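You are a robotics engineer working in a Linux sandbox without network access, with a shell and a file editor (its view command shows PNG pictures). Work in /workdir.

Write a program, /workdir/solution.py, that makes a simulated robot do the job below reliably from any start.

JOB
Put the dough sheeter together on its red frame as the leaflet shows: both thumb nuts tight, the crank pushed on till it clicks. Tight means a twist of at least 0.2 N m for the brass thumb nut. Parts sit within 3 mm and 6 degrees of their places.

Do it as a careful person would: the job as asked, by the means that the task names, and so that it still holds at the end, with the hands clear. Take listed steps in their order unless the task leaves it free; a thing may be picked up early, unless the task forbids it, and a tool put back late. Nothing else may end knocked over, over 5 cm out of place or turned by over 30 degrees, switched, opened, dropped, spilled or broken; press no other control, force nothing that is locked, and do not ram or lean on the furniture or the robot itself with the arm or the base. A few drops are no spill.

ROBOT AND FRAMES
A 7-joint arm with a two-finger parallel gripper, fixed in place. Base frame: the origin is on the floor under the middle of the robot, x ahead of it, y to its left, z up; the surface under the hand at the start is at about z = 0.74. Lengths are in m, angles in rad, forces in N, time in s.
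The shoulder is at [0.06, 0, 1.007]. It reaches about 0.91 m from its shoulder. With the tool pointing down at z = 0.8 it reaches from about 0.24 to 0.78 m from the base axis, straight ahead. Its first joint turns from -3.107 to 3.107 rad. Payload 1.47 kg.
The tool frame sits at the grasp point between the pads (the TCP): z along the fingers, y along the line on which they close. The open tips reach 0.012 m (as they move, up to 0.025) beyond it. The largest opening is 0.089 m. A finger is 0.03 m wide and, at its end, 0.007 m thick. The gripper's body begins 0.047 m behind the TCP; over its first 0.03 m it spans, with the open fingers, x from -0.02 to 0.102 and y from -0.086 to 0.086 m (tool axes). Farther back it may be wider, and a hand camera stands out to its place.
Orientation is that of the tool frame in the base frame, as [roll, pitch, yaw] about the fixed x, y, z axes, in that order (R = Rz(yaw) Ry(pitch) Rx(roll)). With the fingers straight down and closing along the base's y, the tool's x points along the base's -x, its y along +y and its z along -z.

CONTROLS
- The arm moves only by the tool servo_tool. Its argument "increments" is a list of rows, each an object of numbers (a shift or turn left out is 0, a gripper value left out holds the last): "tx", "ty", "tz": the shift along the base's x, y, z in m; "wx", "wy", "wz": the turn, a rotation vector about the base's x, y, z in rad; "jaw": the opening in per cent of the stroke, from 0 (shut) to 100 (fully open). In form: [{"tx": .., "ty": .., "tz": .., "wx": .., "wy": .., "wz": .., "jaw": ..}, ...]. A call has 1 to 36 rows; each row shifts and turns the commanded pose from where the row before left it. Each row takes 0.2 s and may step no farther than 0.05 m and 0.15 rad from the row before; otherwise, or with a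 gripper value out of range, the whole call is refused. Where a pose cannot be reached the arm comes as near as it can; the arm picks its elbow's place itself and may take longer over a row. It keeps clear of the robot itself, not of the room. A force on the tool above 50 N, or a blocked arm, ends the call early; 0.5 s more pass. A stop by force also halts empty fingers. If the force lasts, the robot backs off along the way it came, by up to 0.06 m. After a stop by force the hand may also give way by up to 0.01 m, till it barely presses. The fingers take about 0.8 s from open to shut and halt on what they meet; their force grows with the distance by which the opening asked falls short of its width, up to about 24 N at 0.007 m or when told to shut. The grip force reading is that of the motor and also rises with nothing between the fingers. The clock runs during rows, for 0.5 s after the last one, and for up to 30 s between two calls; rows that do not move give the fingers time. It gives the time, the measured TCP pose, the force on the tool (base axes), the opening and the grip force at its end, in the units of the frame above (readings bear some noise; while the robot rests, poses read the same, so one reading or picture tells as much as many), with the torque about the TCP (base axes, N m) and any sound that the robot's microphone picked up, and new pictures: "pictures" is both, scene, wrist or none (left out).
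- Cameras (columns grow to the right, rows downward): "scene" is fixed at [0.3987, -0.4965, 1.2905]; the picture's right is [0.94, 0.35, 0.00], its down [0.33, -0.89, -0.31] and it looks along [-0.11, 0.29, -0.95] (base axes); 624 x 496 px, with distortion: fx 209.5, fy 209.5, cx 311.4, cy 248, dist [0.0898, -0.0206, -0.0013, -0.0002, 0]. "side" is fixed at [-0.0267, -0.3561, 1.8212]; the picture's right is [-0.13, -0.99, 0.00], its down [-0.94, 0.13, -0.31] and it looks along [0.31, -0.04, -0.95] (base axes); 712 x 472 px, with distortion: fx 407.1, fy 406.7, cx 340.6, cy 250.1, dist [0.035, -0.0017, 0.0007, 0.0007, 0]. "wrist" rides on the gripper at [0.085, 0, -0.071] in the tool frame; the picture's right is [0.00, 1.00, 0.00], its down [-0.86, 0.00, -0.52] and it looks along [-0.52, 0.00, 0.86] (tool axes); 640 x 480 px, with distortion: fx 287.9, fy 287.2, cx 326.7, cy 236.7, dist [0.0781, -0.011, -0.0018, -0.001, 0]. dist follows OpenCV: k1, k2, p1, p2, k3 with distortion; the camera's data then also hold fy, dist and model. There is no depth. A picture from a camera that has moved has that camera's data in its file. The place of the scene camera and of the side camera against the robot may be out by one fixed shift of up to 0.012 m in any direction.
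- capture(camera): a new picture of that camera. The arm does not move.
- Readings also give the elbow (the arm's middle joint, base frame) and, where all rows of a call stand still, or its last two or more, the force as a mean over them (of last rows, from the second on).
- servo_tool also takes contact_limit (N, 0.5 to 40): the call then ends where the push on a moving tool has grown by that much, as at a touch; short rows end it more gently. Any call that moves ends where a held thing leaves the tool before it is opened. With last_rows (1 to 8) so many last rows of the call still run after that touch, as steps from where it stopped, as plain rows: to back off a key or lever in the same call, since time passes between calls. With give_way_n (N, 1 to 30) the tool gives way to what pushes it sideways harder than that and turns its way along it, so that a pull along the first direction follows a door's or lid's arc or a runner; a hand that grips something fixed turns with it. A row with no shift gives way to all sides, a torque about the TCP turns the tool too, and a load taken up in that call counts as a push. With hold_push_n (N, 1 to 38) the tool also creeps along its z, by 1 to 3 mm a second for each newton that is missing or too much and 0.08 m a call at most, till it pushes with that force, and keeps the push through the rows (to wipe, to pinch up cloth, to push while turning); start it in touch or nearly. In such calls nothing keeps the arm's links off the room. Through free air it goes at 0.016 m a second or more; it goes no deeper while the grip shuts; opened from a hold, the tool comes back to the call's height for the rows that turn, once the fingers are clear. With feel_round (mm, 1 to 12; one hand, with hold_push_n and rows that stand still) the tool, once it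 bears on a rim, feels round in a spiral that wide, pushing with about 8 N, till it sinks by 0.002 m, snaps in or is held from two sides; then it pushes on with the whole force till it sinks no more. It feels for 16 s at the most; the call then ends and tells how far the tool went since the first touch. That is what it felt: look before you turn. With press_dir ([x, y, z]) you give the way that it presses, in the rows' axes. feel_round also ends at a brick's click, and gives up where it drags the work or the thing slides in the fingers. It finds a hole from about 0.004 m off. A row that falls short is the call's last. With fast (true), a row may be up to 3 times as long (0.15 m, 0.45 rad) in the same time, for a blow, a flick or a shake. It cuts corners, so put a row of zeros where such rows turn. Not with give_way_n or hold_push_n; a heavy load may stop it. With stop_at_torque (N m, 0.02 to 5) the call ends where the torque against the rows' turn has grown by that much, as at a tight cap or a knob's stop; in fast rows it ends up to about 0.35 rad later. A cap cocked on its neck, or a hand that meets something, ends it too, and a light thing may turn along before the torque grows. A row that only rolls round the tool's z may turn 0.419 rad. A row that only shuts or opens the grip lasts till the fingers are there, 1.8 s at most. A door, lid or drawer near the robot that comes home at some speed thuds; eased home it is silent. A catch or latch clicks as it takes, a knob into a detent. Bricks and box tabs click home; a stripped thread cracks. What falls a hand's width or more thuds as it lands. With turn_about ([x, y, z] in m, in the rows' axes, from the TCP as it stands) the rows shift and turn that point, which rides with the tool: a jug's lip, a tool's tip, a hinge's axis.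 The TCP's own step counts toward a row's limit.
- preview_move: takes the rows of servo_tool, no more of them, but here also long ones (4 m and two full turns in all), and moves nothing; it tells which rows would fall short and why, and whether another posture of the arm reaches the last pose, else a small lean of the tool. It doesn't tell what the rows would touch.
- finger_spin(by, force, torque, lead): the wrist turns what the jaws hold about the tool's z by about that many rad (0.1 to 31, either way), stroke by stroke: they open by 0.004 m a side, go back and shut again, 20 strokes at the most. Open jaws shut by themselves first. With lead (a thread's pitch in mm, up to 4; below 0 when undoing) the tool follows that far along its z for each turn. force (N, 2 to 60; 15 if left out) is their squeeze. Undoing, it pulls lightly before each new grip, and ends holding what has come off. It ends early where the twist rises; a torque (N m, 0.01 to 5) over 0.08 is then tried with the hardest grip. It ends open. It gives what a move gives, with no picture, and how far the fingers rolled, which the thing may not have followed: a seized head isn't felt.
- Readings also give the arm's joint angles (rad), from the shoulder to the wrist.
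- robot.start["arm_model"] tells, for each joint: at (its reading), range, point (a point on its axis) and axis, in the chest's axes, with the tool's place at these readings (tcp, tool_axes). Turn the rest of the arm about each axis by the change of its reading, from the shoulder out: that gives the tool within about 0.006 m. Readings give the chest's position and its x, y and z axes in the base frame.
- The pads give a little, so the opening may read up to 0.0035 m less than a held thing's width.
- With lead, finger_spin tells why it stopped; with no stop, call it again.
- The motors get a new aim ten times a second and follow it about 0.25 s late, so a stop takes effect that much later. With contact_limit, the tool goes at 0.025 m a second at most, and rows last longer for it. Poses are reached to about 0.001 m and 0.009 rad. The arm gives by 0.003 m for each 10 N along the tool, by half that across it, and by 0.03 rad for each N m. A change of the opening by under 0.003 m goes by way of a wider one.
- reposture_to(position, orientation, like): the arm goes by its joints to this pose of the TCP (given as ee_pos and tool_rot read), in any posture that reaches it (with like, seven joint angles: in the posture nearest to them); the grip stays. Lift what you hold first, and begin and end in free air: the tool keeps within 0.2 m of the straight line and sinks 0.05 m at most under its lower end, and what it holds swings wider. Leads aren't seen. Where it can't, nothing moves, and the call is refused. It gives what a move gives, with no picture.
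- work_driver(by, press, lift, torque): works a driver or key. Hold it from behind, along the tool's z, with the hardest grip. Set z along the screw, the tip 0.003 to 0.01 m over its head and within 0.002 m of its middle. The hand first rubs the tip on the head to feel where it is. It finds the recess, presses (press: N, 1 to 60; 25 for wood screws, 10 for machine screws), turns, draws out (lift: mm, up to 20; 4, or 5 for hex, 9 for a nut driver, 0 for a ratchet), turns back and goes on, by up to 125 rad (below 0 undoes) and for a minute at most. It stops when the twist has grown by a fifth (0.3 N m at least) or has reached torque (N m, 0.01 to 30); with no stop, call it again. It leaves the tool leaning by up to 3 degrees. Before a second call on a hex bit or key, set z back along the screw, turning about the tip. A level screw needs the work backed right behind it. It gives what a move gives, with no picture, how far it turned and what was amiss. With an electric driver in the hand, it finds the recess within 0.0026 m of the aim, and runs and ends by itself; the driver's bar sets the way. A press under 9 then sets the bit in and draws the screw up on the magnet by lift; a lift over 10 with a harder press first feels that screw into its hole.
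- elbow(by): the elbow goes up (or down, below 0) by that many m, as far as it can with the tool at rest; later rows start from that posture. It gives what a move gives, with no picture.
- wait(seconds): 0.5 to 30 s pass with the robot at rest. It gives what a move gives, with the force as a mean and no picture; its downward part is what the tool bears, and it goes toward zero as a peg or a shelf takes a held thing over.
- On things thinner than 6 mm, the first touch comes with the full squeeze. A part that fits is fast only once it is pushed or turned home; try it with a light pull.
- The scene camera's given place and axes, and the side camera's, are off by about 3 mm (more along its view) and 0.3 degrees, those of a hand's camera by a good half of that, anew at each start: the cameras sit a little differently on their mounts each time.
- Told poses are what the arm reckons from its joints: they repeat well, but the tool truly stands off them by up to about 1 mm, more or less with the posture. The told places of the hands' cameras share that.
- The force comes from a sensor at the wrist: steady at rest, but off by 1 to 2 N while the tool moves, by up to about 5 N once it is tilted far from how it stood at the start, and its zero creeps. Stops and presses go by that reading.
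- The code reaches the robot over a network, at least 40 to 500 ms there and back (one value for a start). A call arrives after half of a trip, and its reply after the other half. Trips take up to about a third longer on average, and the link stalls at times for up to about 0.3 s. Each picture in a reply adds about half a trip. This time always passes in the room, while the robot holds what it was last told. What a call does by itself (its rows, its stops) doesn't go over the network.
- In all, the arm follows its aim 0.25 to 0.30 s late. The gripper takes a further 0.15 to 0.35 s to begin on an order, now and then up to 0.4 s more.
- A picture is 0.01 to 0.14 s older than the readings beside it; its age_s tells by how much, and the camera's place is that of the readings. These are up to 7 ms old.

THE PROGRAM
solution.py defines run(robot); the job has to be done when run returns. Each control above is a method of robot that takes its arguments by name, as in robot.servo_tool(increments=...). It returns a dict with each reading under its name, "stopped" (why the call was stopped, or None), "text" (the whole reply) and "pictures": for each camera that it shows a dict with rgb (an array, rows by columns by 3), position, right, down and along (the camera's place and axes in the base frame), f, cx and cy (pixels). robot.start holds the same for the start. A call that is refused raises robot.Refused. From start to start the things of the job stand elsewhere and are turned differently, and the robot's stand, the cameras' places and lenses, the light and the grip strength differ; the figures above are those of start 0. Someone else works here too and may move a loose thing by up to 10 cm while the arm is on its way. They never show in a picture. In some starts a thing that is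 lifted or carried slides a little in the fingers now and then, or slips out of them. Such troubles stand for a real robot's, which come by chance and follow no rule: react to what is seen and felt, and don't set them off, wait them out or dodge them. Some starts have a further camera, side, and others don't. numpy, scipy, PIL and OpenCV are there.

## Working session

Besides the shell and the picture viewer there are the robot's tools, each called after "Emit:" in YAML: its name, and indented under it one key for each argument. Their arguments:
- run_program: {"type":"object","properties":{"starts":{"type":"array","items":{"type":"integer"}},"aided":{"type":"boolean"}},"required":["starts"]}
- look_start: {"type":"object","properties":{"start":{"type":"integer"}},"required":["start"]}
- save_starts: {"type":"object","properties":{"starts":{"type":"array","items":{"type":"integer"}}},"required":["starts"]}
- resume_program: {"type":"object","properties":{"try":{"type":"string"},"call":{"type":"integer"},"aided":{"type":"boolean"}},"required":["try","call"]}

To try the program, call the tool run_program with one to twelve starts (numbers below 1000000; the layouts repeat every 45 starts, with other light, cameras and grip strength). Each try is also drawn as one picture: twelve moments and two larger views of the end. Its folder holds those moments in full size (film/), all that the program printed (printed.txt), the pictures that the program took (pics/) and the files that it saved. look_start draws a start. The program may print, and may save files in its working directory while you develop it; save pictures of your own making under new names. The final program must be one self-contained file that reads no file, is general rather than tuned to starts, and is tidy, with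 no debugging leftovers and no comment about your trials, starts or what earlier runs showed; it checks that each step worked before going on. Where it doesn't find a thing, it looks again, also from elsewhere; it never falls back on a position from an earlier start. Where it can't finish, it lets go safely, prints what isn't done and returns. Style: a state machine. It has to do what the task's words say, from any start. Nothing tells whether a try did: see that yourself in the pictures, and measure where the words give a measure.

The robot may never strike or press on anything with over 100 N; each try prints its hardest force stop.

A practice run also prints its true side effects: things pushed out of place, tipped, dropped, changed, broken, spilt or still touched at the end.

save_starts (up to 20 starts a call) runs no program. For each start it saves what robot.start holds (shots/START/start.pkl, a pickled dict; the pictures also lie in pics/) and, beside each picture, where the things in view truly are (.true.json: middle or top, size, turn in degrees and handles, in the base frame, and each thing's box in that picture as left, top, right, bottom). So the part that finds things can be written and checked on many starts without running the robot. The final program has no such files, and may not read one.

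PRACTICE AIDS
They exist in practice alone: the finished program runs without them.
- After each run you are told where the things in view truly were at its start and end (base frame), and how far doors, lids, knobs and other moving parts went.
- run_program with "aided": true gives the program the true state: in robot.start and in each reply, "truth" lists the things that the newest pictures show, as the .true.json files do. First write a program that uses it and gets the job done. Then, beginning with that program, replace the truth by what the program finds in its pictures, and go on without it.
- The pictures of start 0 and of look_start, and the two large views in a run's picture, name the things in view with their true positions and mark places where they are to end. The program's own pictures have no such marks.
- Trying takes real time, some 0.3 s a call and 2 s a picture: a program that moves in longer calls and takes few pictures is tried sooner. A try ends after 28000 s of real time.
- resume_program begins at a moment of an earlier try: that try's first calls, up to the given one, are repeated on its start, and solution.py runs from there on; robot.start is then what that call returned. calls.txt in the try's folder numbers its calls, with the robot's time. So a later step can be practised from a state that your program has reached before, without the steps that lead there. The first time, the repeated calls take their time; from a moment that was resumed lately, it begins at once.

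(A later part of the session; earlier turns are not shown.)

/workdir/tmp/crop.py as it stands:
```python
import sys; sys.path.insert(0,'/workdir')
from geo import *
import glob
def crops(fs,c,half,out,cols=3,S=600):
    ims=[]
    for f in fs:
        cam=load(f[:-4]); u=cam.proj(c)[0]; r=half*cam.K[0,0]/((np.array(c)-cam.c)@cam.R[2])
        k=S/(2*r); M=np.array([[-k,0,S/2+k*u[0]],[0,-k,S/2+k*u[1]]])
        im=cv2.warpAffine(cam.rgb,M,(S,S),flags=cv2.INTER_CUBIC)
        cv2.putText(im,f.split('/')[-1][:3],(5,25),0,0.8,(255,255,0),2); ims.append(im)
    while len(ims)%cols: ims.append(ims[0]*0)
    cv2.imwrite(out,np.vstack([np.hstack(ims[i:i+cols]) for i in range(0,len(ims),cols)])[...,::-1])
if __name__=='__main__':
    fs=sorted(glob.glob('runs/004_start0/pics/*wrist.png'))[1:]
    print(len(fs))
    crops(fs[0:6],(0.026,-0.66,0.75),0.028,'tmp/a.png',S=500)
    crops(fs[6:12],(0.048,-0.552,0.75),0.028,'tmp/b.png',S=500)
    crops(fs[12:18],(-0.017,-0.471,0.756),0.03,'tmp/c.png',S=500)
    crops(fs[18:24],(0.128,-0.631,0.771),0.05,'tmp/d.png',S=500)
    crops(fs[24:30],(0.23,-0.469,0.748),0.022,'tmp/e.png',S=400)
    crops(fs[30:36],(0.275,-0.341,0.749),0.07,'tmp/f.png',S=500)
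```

Emit:
run_program:
  starts: [0]
  aided: true

```text
start 0: the program ran to its end; ended at 99 s after 49 calls; force stops 0; side effects: none; picture: runs/005_start0/film.png
truly, at the start (base frame, m): sheeter frame middle [0.467, -0.375, 0.81], turned -147.0 degrees; crumb tray middle [0.275, -0.341, 0.749], turned 60.0 degrees; long drive roller middle [0.671, -0.132, 0.763], turned -59.0 degrees; short roller middle [0.718, -0.188, 0.763], turned -59.0 degrees; white bearing block middle [0.388, -0.583, 0.75], turned 32.0 degrees; white bearing block middle [0.279, -0.518, 0.75], turned -100.0 degrees; blue gap block middle [0.247, -0.202, 0.756], turned 46.0 degrees; feed table middle [0.374, -0.157, 0.781], turned 170.0 degrees; white bearing block middle [0.026, -0.66, 0.75], turned 41.0 degrees; white bearing block middle [0.048, -0.552, 0.75], turned -166.0 degrees; blue gap block middle [-0.017, -0.471, 0.756], turned 35.0 degrees; feed table middle [0.572, 0.006, 0.781], turned -25.0 degrees; top bridge middle [0.242, -0.724, 0.755], turned -122.0 degrees; brass thumb nut middle [0.23, -0.469, 0.748], turned -41.0 degrees; brass thumb nut middle [0.2, -0.398, 0.748], turned -47.0 degrees; crank middle [0.128, -0.631, 0.771], turned -21.0 degrees
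truly, at the end (base frame, m): sheeter frame middle [0.467, -0.375, 0.81], turned -147.0 degrees; crumb tray middle [0.275, -0.341, 0.749], turned 60.0 degrees; long drive roller middle [0.671, -0.132, 0.763], turned -59.0 degrees; short roller middle [0.718, -0.188, 0.763], turned -59.0 degrees; white bearing block middle [0.388, -0.583, 0.75], turned 32.0 degrees; white bearing block middle [0.279, -0.518, 0.75], turned -100.0 degrees; blue gap block middle [0.247, -0.202, 0.756], turned 46.0 degrees; feed table middle [0.374, -0.157, 0.781], turned 170.0 degrees; white bearing block middle [0.026, -0.66, 0.75], turned 41.0 degrees; white bearing block middle [0.048, -0.552, 0.75], turned -166.0 degrees; blue gap block middle [-0.017, -0.471, 0.756], turned 35.0 degrees; feed table middle [0.572, 0.006, 0.781], turned -25.0 degrees; top bridge middle [0.242, -0.724, 0.755], turned -122.0 degrees; brass thumb nut middle [0.23, -0.469, 0.748], turned -41.0 degrees; brass thumb nut middle [0.2, -0.398, 0.748], turned -47.0 degrees; crank middle [0.128, -0.631, 0.771], turned -21.0 degrees
-0.2503374086244978 [0.07, 0, 0]
go [ 0.4028 -0.4046  0.9032] err [-0.0004  0.0001  0.0009] 0.008 None [-1.15, 0.271, 0.305, 1.901, -0.093, 0.983, 0.183] 71.1
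frame -0.2503374086244978 [-0.07, 0, 0]
go [ 0.5202 -0.3284  0.9032] err [ 0.0001  0.0006 -0.0003] 0.0072 None [-0.955, 0.4, 0.389, 1.738, -0.171, 1.037, 0.496] 73.0
frame -0.2503374086244978 [0, 0.07, 0]
go [ 0.4996 -0.4252  0.9032] err [-0.     -0.0008  0.0004] 0.0035 None [-1.012, 0.555, 0.318, 1.491, -0.183, 1.124, 0.337] 74.6
frame -0.2503374086244978 [0, -0.07, 0]
go [ 0.4234 -0.3078  0.9032] err [-0.0002  0.0001  0.    ] 0.0064 None [-1.052, 0.099, 0.356, 2.122, -0.042, 0.925, 0.318] 76.5
frame -1.8211337354193946 [0.07, 0, 0]
go [ 0.4168 -0.4076  0.9032] err [ 0.0005  0.0006 -0.0004] 0.0075 None [-1.009, 0.307, 0.175, 1.841, -0.061, 1.005, 1.752] 80.0
frame -1.8211337354193946 [-0.07, 0, 0]
go [ 0.5342 -0.3314  0.9032] err [-0.0003 -0.0001  0.0005] 0.0057 None [-0.827, 0.429, 0.26, 1.674, -0.126, 1.054, 2.042] 81.8
frame -1.8211337354193946 [0, 0.07, 0]
go [ 0.5136 -0.4282  0.9032] err [-0.0001 -0.0007 -0.0007] 0.0056 None [-0.901, 0.59, 0.194, 1.421, -0.119, 1.143, 1.871] 83.5
frame -1.8211337354193946 [0, -0.07, 0]
go [ 0.4374 -0.3108  0.9032] err [ 0.0001  0.0008 -0.0001] 0.0036 None [-0.89, 0.136, 0.211, 2.072, -0.037, 0.939, 1.908] 85.4
go [ 0.4375 -0.31    0.93  ] err [ 0.     -0.0003  0.0006] 0.001 None [-0.887, 0.101, 0.206, 2.03, -0.024, 1.014, 1.901] 86.4
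it found no way there; nothing moved
go [ 0.2484 -0.728   0.93  ] err [ 0.0257  0.0586 -0.0008] 0.156 None [-1.246, 1.159, -0.089, 0.349, 0.086, 1.634, 2.267] 89.4
bridge -2.375579894987576
go [ 0.2484 -0.728   0.8124] err [0.0213 0.0514 0.0991] 0.1311 None [-1.255, 1.18, -0.089, 0.363, 0.087, 1.593, 2.283] 91.0
bridge -0.8047835681926796
go [ 0.246  -0.7176  0.8124] err [0.0178 0.0333 0.0768] 1.1119 None [-1.283, 1.152, 0.005, 0.48, -0.005, 1.501, 1.962] 92.4
bridge -0.01938540479523132
go [ 0.2403 -0.7167  0.8124] err [0.0179 0.0269 0.0597] 1.4941 None [-1.299, 1.21, 0.03, 0.421, -0.024, 1.499, 1.55] 94.0
bridge 0.766012758602217
go [ 0.2356 -0.72    0.8124] err [0.0184 0.026  0.0463] 1.8795 None [-1.312, 1.243, 0.061, 0.4, -0.049, 1.487, 1.147] 96.2
bridge 2.336809085397114
go [ 0.238  -0.7304  0.8124] err [0.0125 0.0333 0.0399] 2.4319 None [-1.306, 1.237, 0.007, 0.428, -0.005, 1.459, 1.536] 97.7
bridge 2.8
go [ 0.2413 -0.7315  0.8124] err [0.0091 0.034  0.037 ] 1.8408 None [-1.304, 1.29, -0.003, 0.34, 0.003, 1.492, 1.662] 98.7
```

View /workdir/tmp/e2.png

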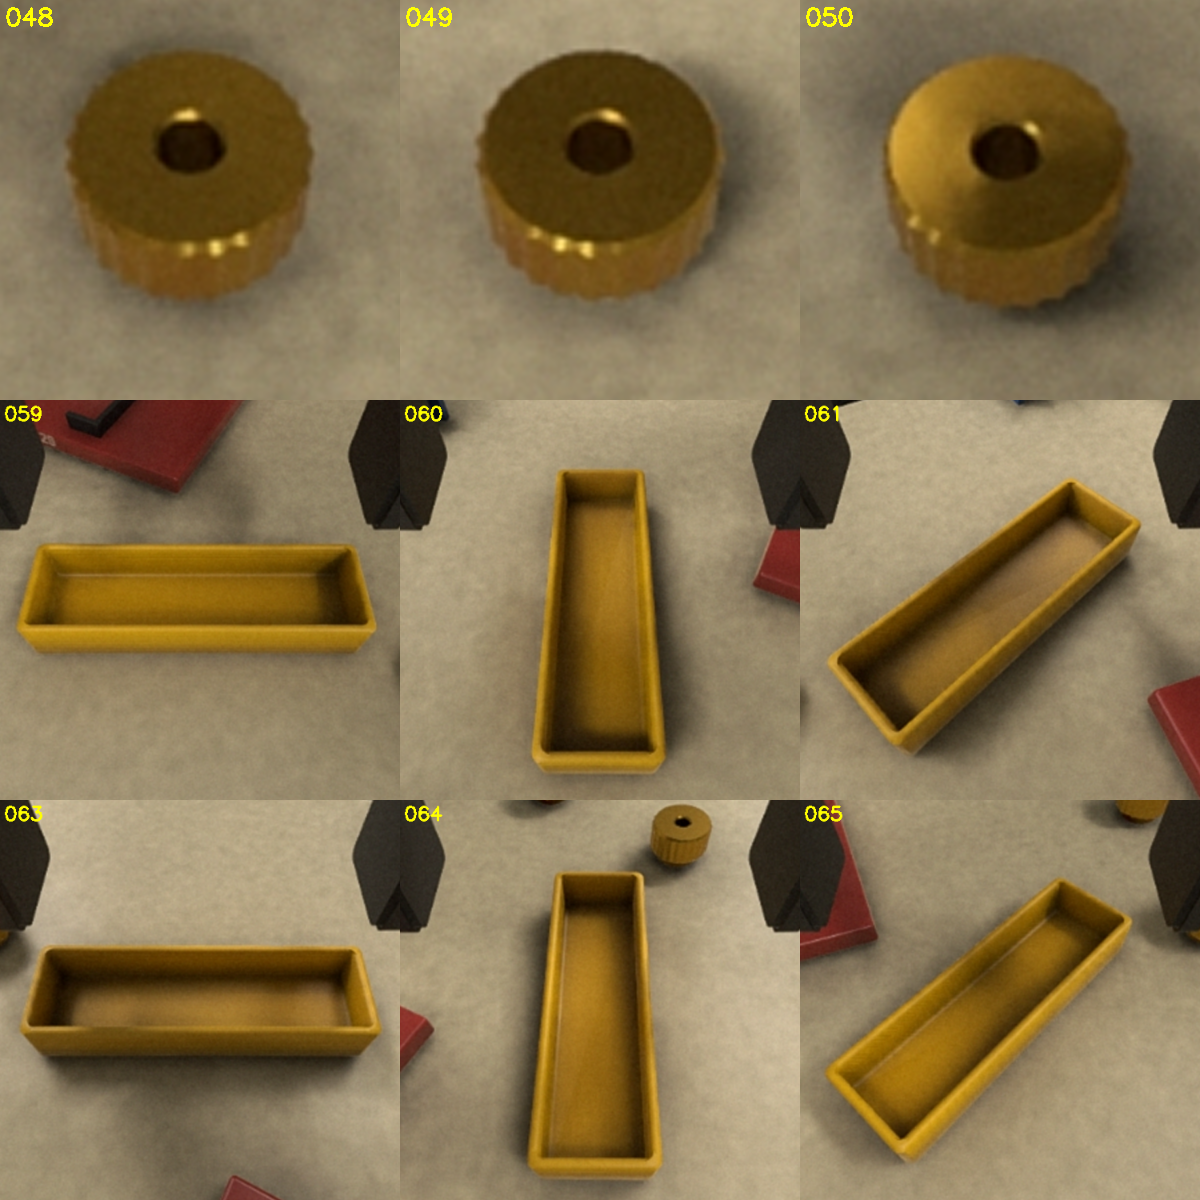

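```bash
cd /workdir; cat > tmp/c2.py <<'E'
from crop import *
fs=sorted(glob.glob('runs/005_start0/pics/*wrist.png'))[1:]
print(len(fs))
crops(fs[0:6],(0.572,0.006,0.79),0.09,'tmp/a.png',S=560)
crops(fs[6:12],(0.69,-0.16,0.763),0.125,'tmp/b.png',S=600)
crops(fs[12:18],(0.467,-0.375,0.79),0.16,'tmp/c.png',S=640)
E
python3 tmp/c2.py; grep -v truth runs/005_start0/printed.txt | head -50
```

```text
40
go [ 0.4754 -0.1889  0.93  ] err [-0.0002 -0.0003  0.0007] 0.002 None [-0.442, -0.003, 0.014, 2.152, 0.0, 0.993, 2.712] 1.0
rep [0.5742 0.0068 0.93  ] err [0.0002 0.0008 0.0002] None [0.005, 0.18, 0.01, 1.929, -0.007, 1.033, 2.813] 2.5
table -2.8
go [0.5742 0.0068 0.856 ] err [-0.0005 -0.0003 -0.0007] 0.0044 None [0.007, 0.281, 0.005, 2.023, -0.002, 0.84, 2.798] 3.9
table -2.018846853395873
go [0.573  0.0081 0.856 ] err [ 0.0006 -0.0006  0.0002] 0.0044 None [-0.072, 0.281, 0.091, 2.023, -0.035, 0.841, 2.051] 6.2
table -0.44805052660097644
go [0.5699 0.007  0.856 ] err [-0.0001  0.001   0.0003] 0.008 None [-0.237, 0.283, 0.267, 2.03, -0.099, 0.85, 0.522] 9.6
table 0.33734763679647184
go [0.5698 0.0052 0.856 ] err [0.0003 0.0003 0.0004] 0.0016 None [-0.326, 0.284, 0.356, 2.037, -0.133, 0.841, -0.244] 11.9
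table 1.1227458001939192
go [0.571  0.0039 0.856 ] err [-0.0003 -0.0008 -0.0005] 0.007 None [-0.422, 0.3, 0.452, 2.033, -0.168, 0.845, -1.016] 14.1
table 2.6935421269888167
go [0.5741 0.005  0.856 ] err [ 0.0004  0.0003 -0.0006] 0.0033 None [-0.661, 0.368, 0.723, 2.012, -0.318, 0.873, -2.468] 17.6
go [0.5745 0.0053 0.93  ] err [0.0001 0.     0.0004] 0.0029 None [-0.705, 0.246, 0.773, 1.923, -0.197, 1.047, -2.548] 18.6
rep [ 0.6912 -0.162   0.93  ] err [-0.0001 -0.0007 -0.0008] None [-0.267, 0.688, 0.024, 1.173, -0.014, 1.285, -2.356] 20.3
roll 2.3605583840066613
go [ 0.6912 -0.162   0.829 ] err [-0.      0.0001  0.0009] 0.0052 None [-0.272, 0.761, 0.031, 1.344, -0.028, 1.033, -2.347] 21.9
roll 0.7897620572117652
go [ 0.688  -0.1612  0.829 ] err [-0.0005  0.0008  0.0001] 0.0016 None [-0.059, 0.768, -0.271, 1.358, 0.215, 1.044, -0.908] 25.4
roll 0.004363893814316899
go [ 0.6877 -0.1594  0.829 ] err [-0.0003  0.0005 -0.0006] 0.0007 None [0.03, 0.791, -0.4, 1.358, 0.323, 1.058, -0.178] 27.6
roll -0.7810342695831314
go [ 0.6888 -0.158   0.829 ] err [-0.0003 -0.0005 -0.0001] 0.0028 None [0.112, 0.824, -0.527, 1.344, 0.431, 1.086, 0.557] 29.9
roll -2.3518305963780284
go [ 0.692  -0.1588  0.829 ] err [ 0.0001  0.001  -0.    ] 0.0061 None [0.258, 0.93, -0.789, 1.304, 0.663, 1.173, 2.018] 33.3
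roll -2.8
go [ 0.6924 -0.1598  0.829 ] err [0.0006 0.0005 0.0002] 0.0068 None [0.29, 0.977, -0.874, 1.283, 0.749, 1.216, 2.438] 35.2
go [ 0.693  -0.1593  0.93  ] err [ 0.     -0.0003  0.    ] 0.002 None [0.257, 0.876, -0.911, 1.134, 0.663, 1.419, 2.498] 36.6
rep [ 0.443  -0.3906  0.93  ] err [-0.0004  0.0001  0.0001] None [-0.77, 0.286, -0.031, 1.785, 0.016, 1.07, 1.756] 38.6
frame -1.8211337354193946
go [ 0.443  -0.3906  0.9074] err [ 0.0003 -0.     -0.0003] 0.009 None [-0.759, 0.314, -0.038, 1.813, 0.009, 1.018, 1.772] 39.8
frame -1.035735572021946
go [ 0.461  -0.403   0.9074] err [ 0.0005 -0.0004 -0.0004] 0.0038 None [-0.829, 0.382, 0.049, 1.717, -0.024, 1.042, 1.007] 42.0
frame -0.2503374086244978
go [ 0.4826 -0.399   0.9074] err [0.     0.0003 0.0002] 0.0024 None [-0.885, 0.428, 0.154, 1.653, -0.073, 1.068, 0.284] 44.3
frame 1.3204589181703987
go [ 0.491  -0.3594  0.9074] err [-0.0004 -0.0001  0.0003] 0.0062 None [-1.056, 0.389, 0.419, 1.744, -0.183, 1.052, -1.148] 47.7
frame 2.105857081567847
go [ 0.473  -0.347   0.9074] err [0.0006 0.0002 0.0003] 0.0037 None [-1.211, 0.333, 0.572, 1.85, -0.209, 1.016, -1.911] 50.0
frame 2.8
go [ 0.4537 -0.3497  0.9074] err [-0.0001 -0.0004 -0.0009] 0.0058 None [-1.323, 0.307, 0.654, 1.902, -0.222, 1.005, -2.63] 52.0
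frame 2.8 [0.07, 0, 0]
go [ 0.413  -0.4221  0.9032] err [-0.0003 -0.0002 -0.0001] 0.0049 None [-1.428, 0.393, 0.63, 1.801, -0.262, 1.035, -2.752] 53.5
frame 2.8 [-0.07, 0, 0]
go [ 0.5304 -0.3458  0.9032] err [ 0.0002  0.0001 -0.0002] 0.0037 None [-1.148, 0.518, 0.635, 1.635, -0.333, 1.1, -2.478] 55.4
frame 2.8 [0, 0.07, 0]
go [ 0.5098 -0.4427  0.9032] err [-0.0002  0.0001  0.    ] 0.005 None [-1.171, 0.674, 0.562, 1.377, -0.368, 1.19, -2.628] 57.0
frame 2.8 [0, -0.07, 0]
go [ 0.4336 -0.3252  0.9032] err [0.     0.0002 0.0006] 0.0017 None [-1.358, 0.192, 0.674, 2.044, -0.148, 0.953, -2.663] 58.9
```

View /workdir/tmp/a.png

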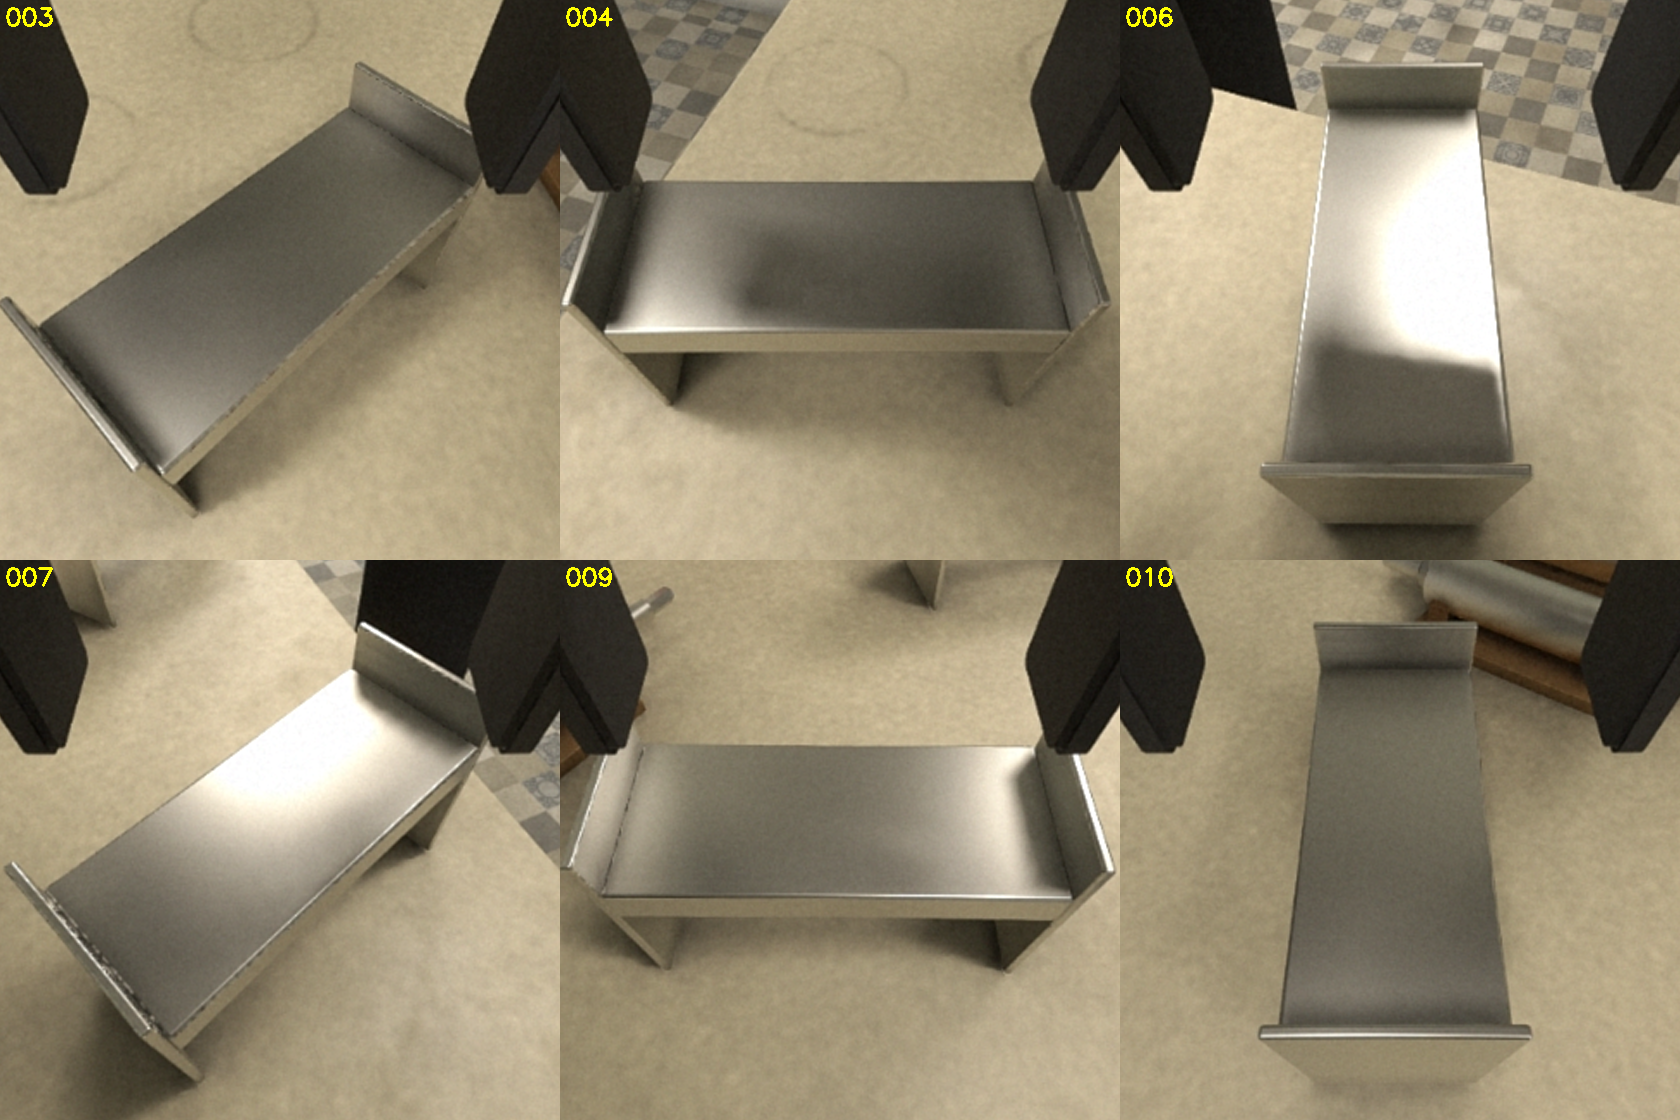

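View /workdir/tmp/b.png

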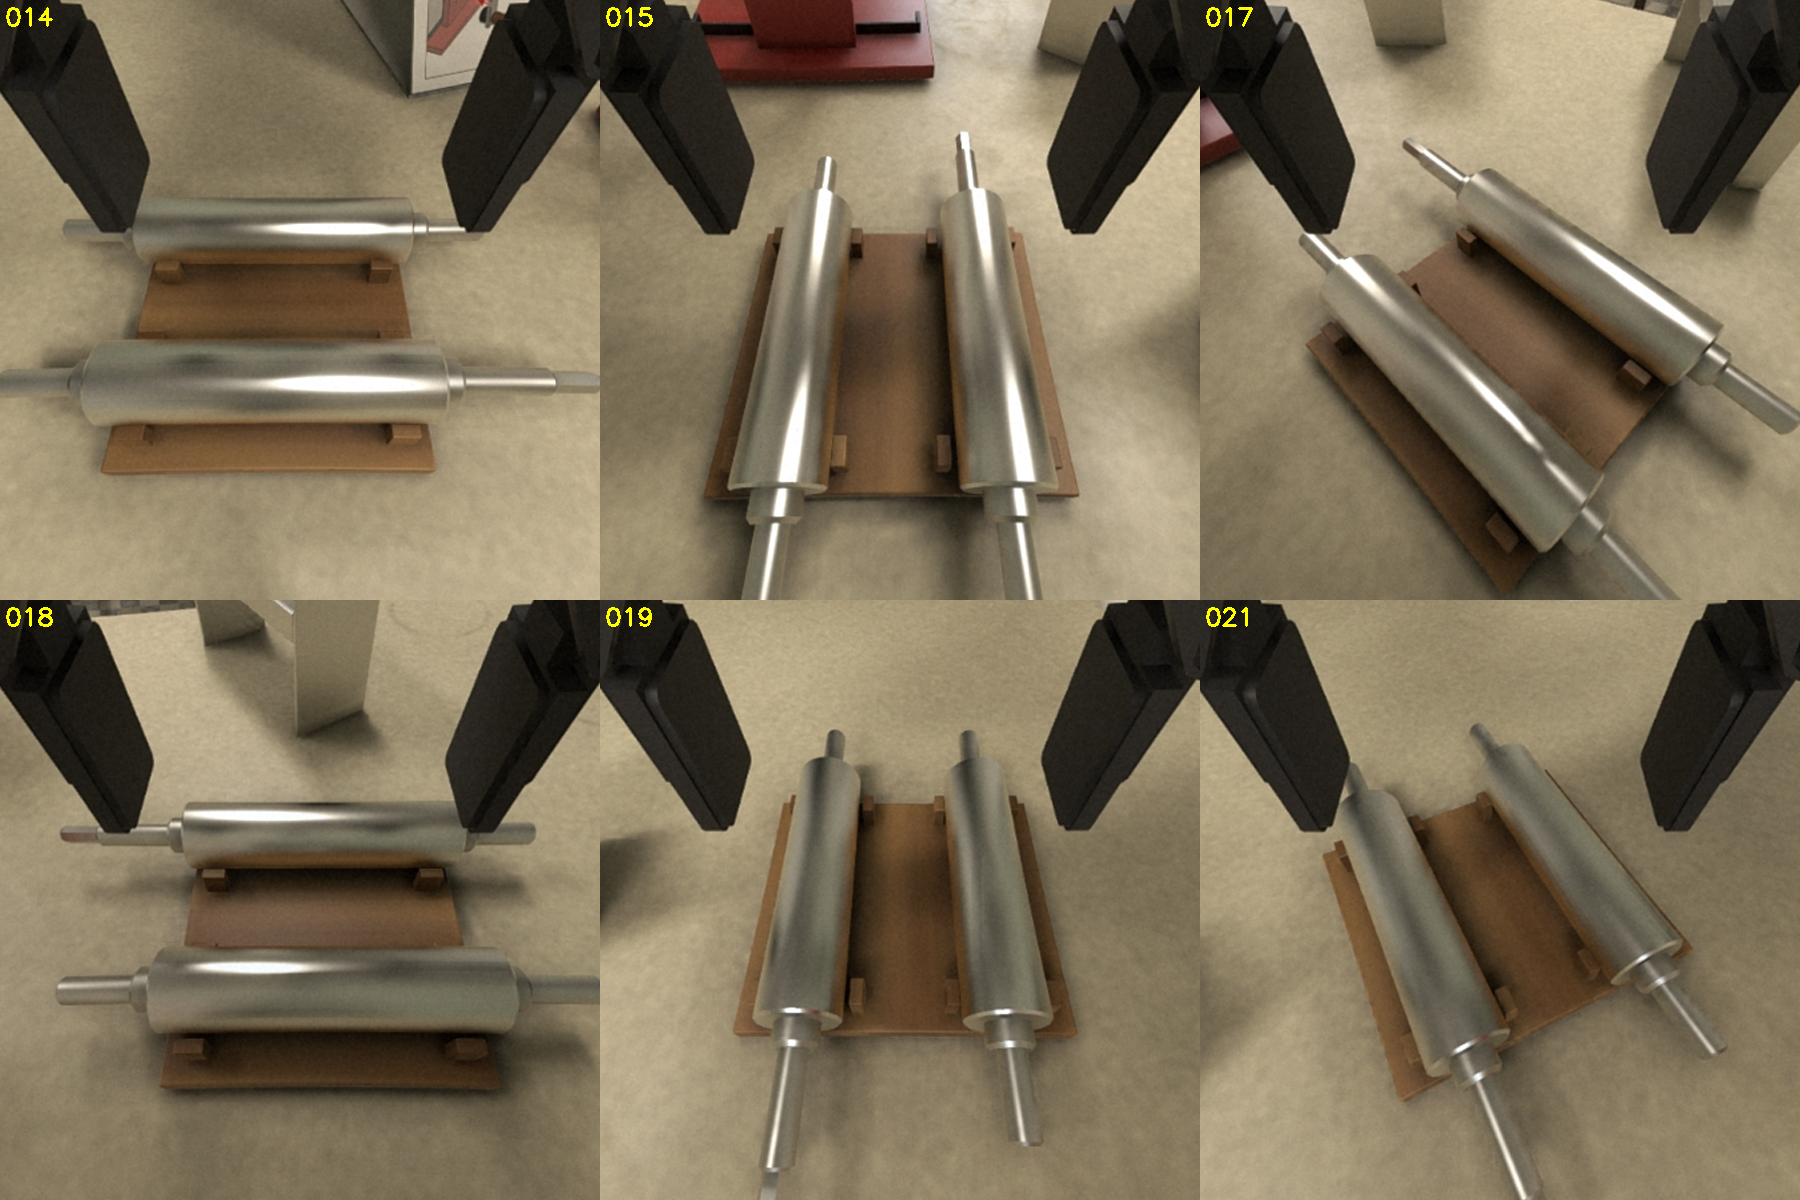

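View /workdir/tmp/c.png

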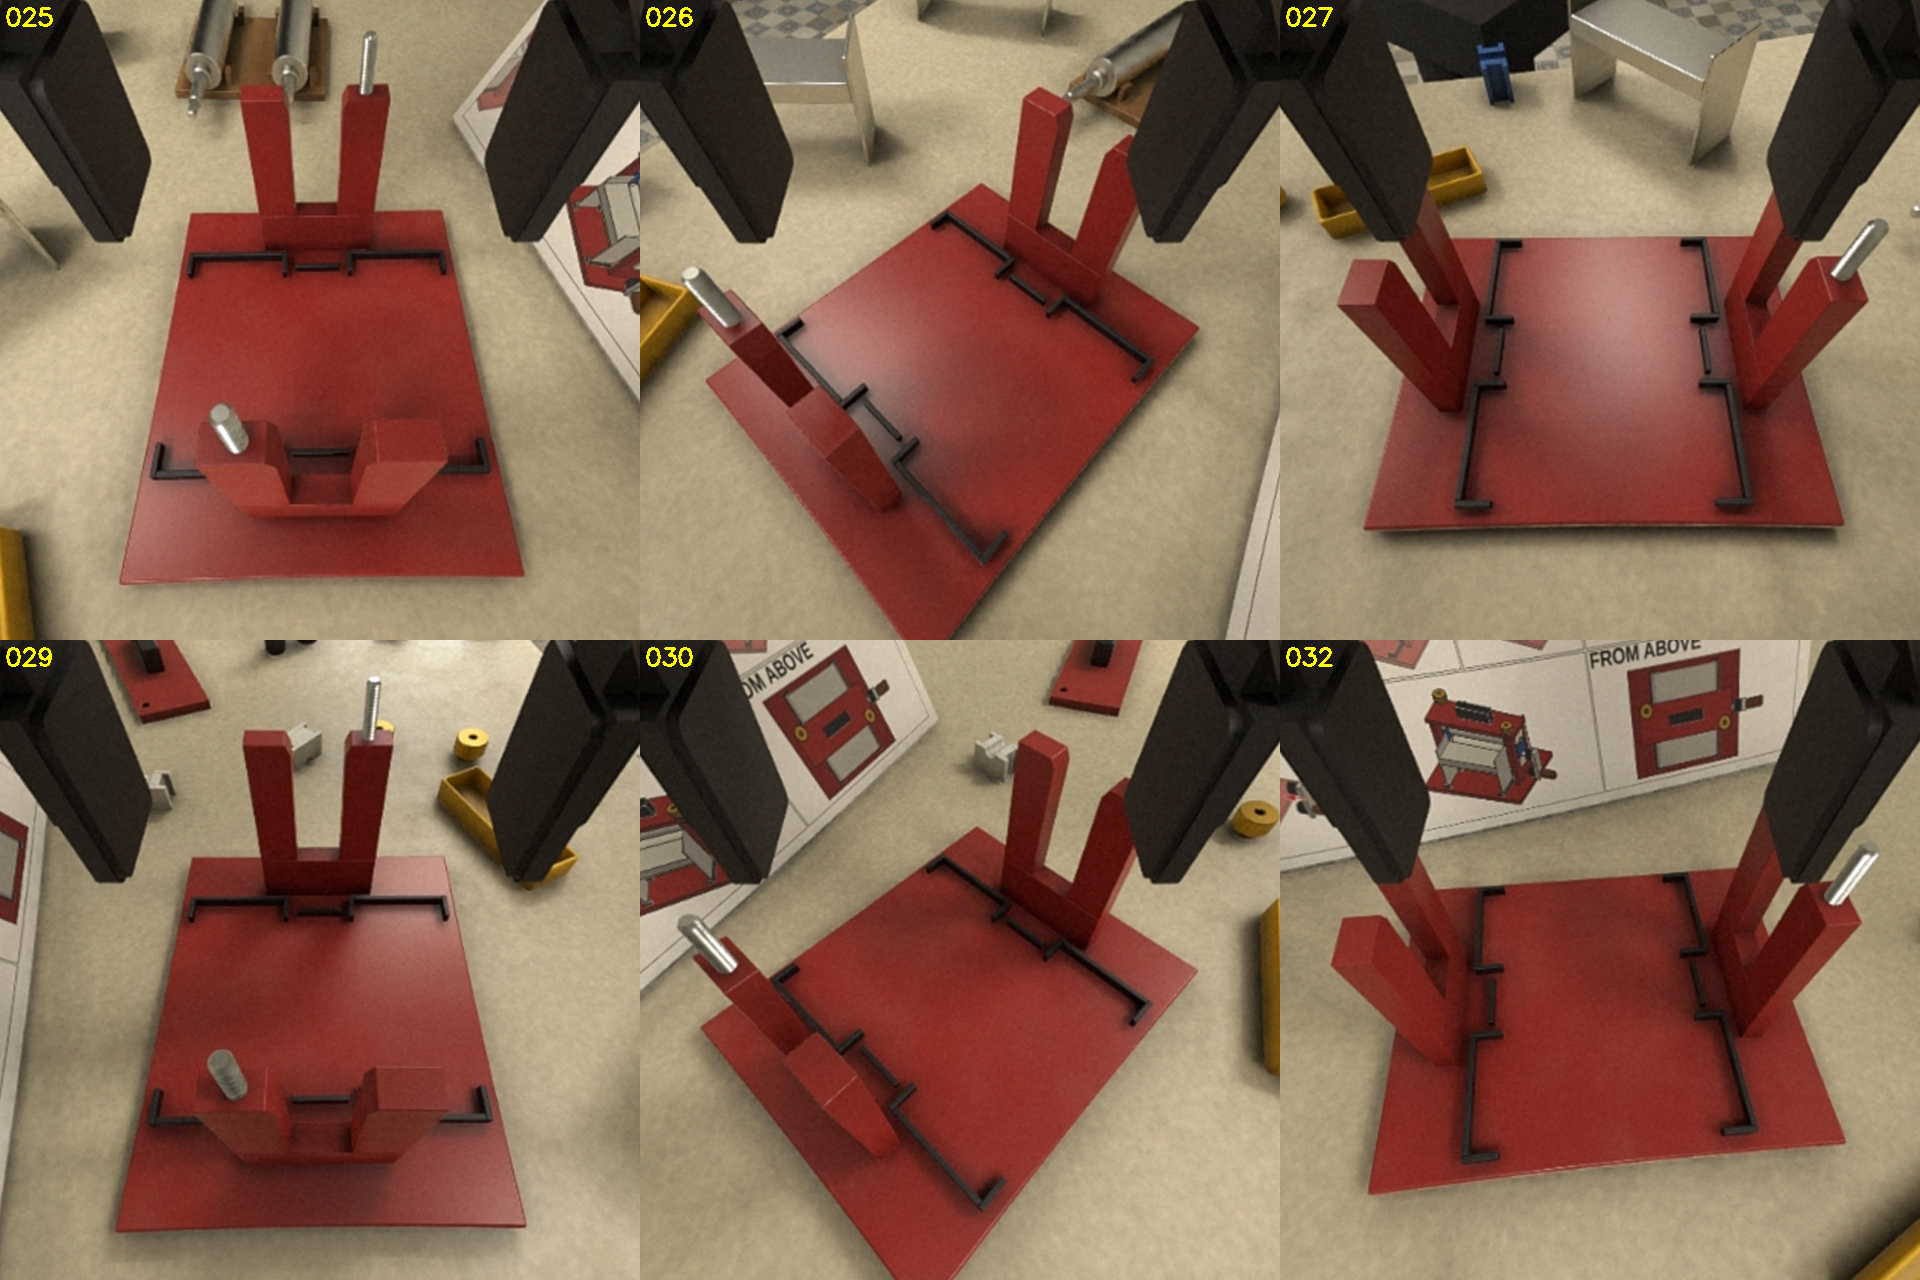

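```bash
cd /workdir; cat > tmp/c2.py <<'E'
from crop import *
fs=sorted(glob.glob('runs/005_start0/pics/*wrist.png'))[1:]
ims=[cv2.imread(f)[::-1,::-1].copy() for f in fs[18:34]]
for im,f in zip(ims,fs[18:34]): cv2.putText(im,f.split('/')[-1][:3],(5,25),0,0.8,(0,255,255),2)
cv2.imwrite('tmp/a.png',np.vstack([np.hstack(ims[i:i+3]) for i in (4,7,10)]))
y=np.radians(-59-90)
for s in (1,-1):
    print(np.array([0.671,-0.132])+s*0.095*np.array([np.cos(y),np.sin(y)]))
c=np.array([0.671+0.095*np.cos(y),-0.132+0.095*np.sin(y),0.763])
crops(fs[6:12],c,0.025,'tmp/b.png',S=400)
E
python3 tmp/c2.py
```

```text
[ 0.58956911 -0.18092862]
[ 0.75243089 -0.08307138]
```

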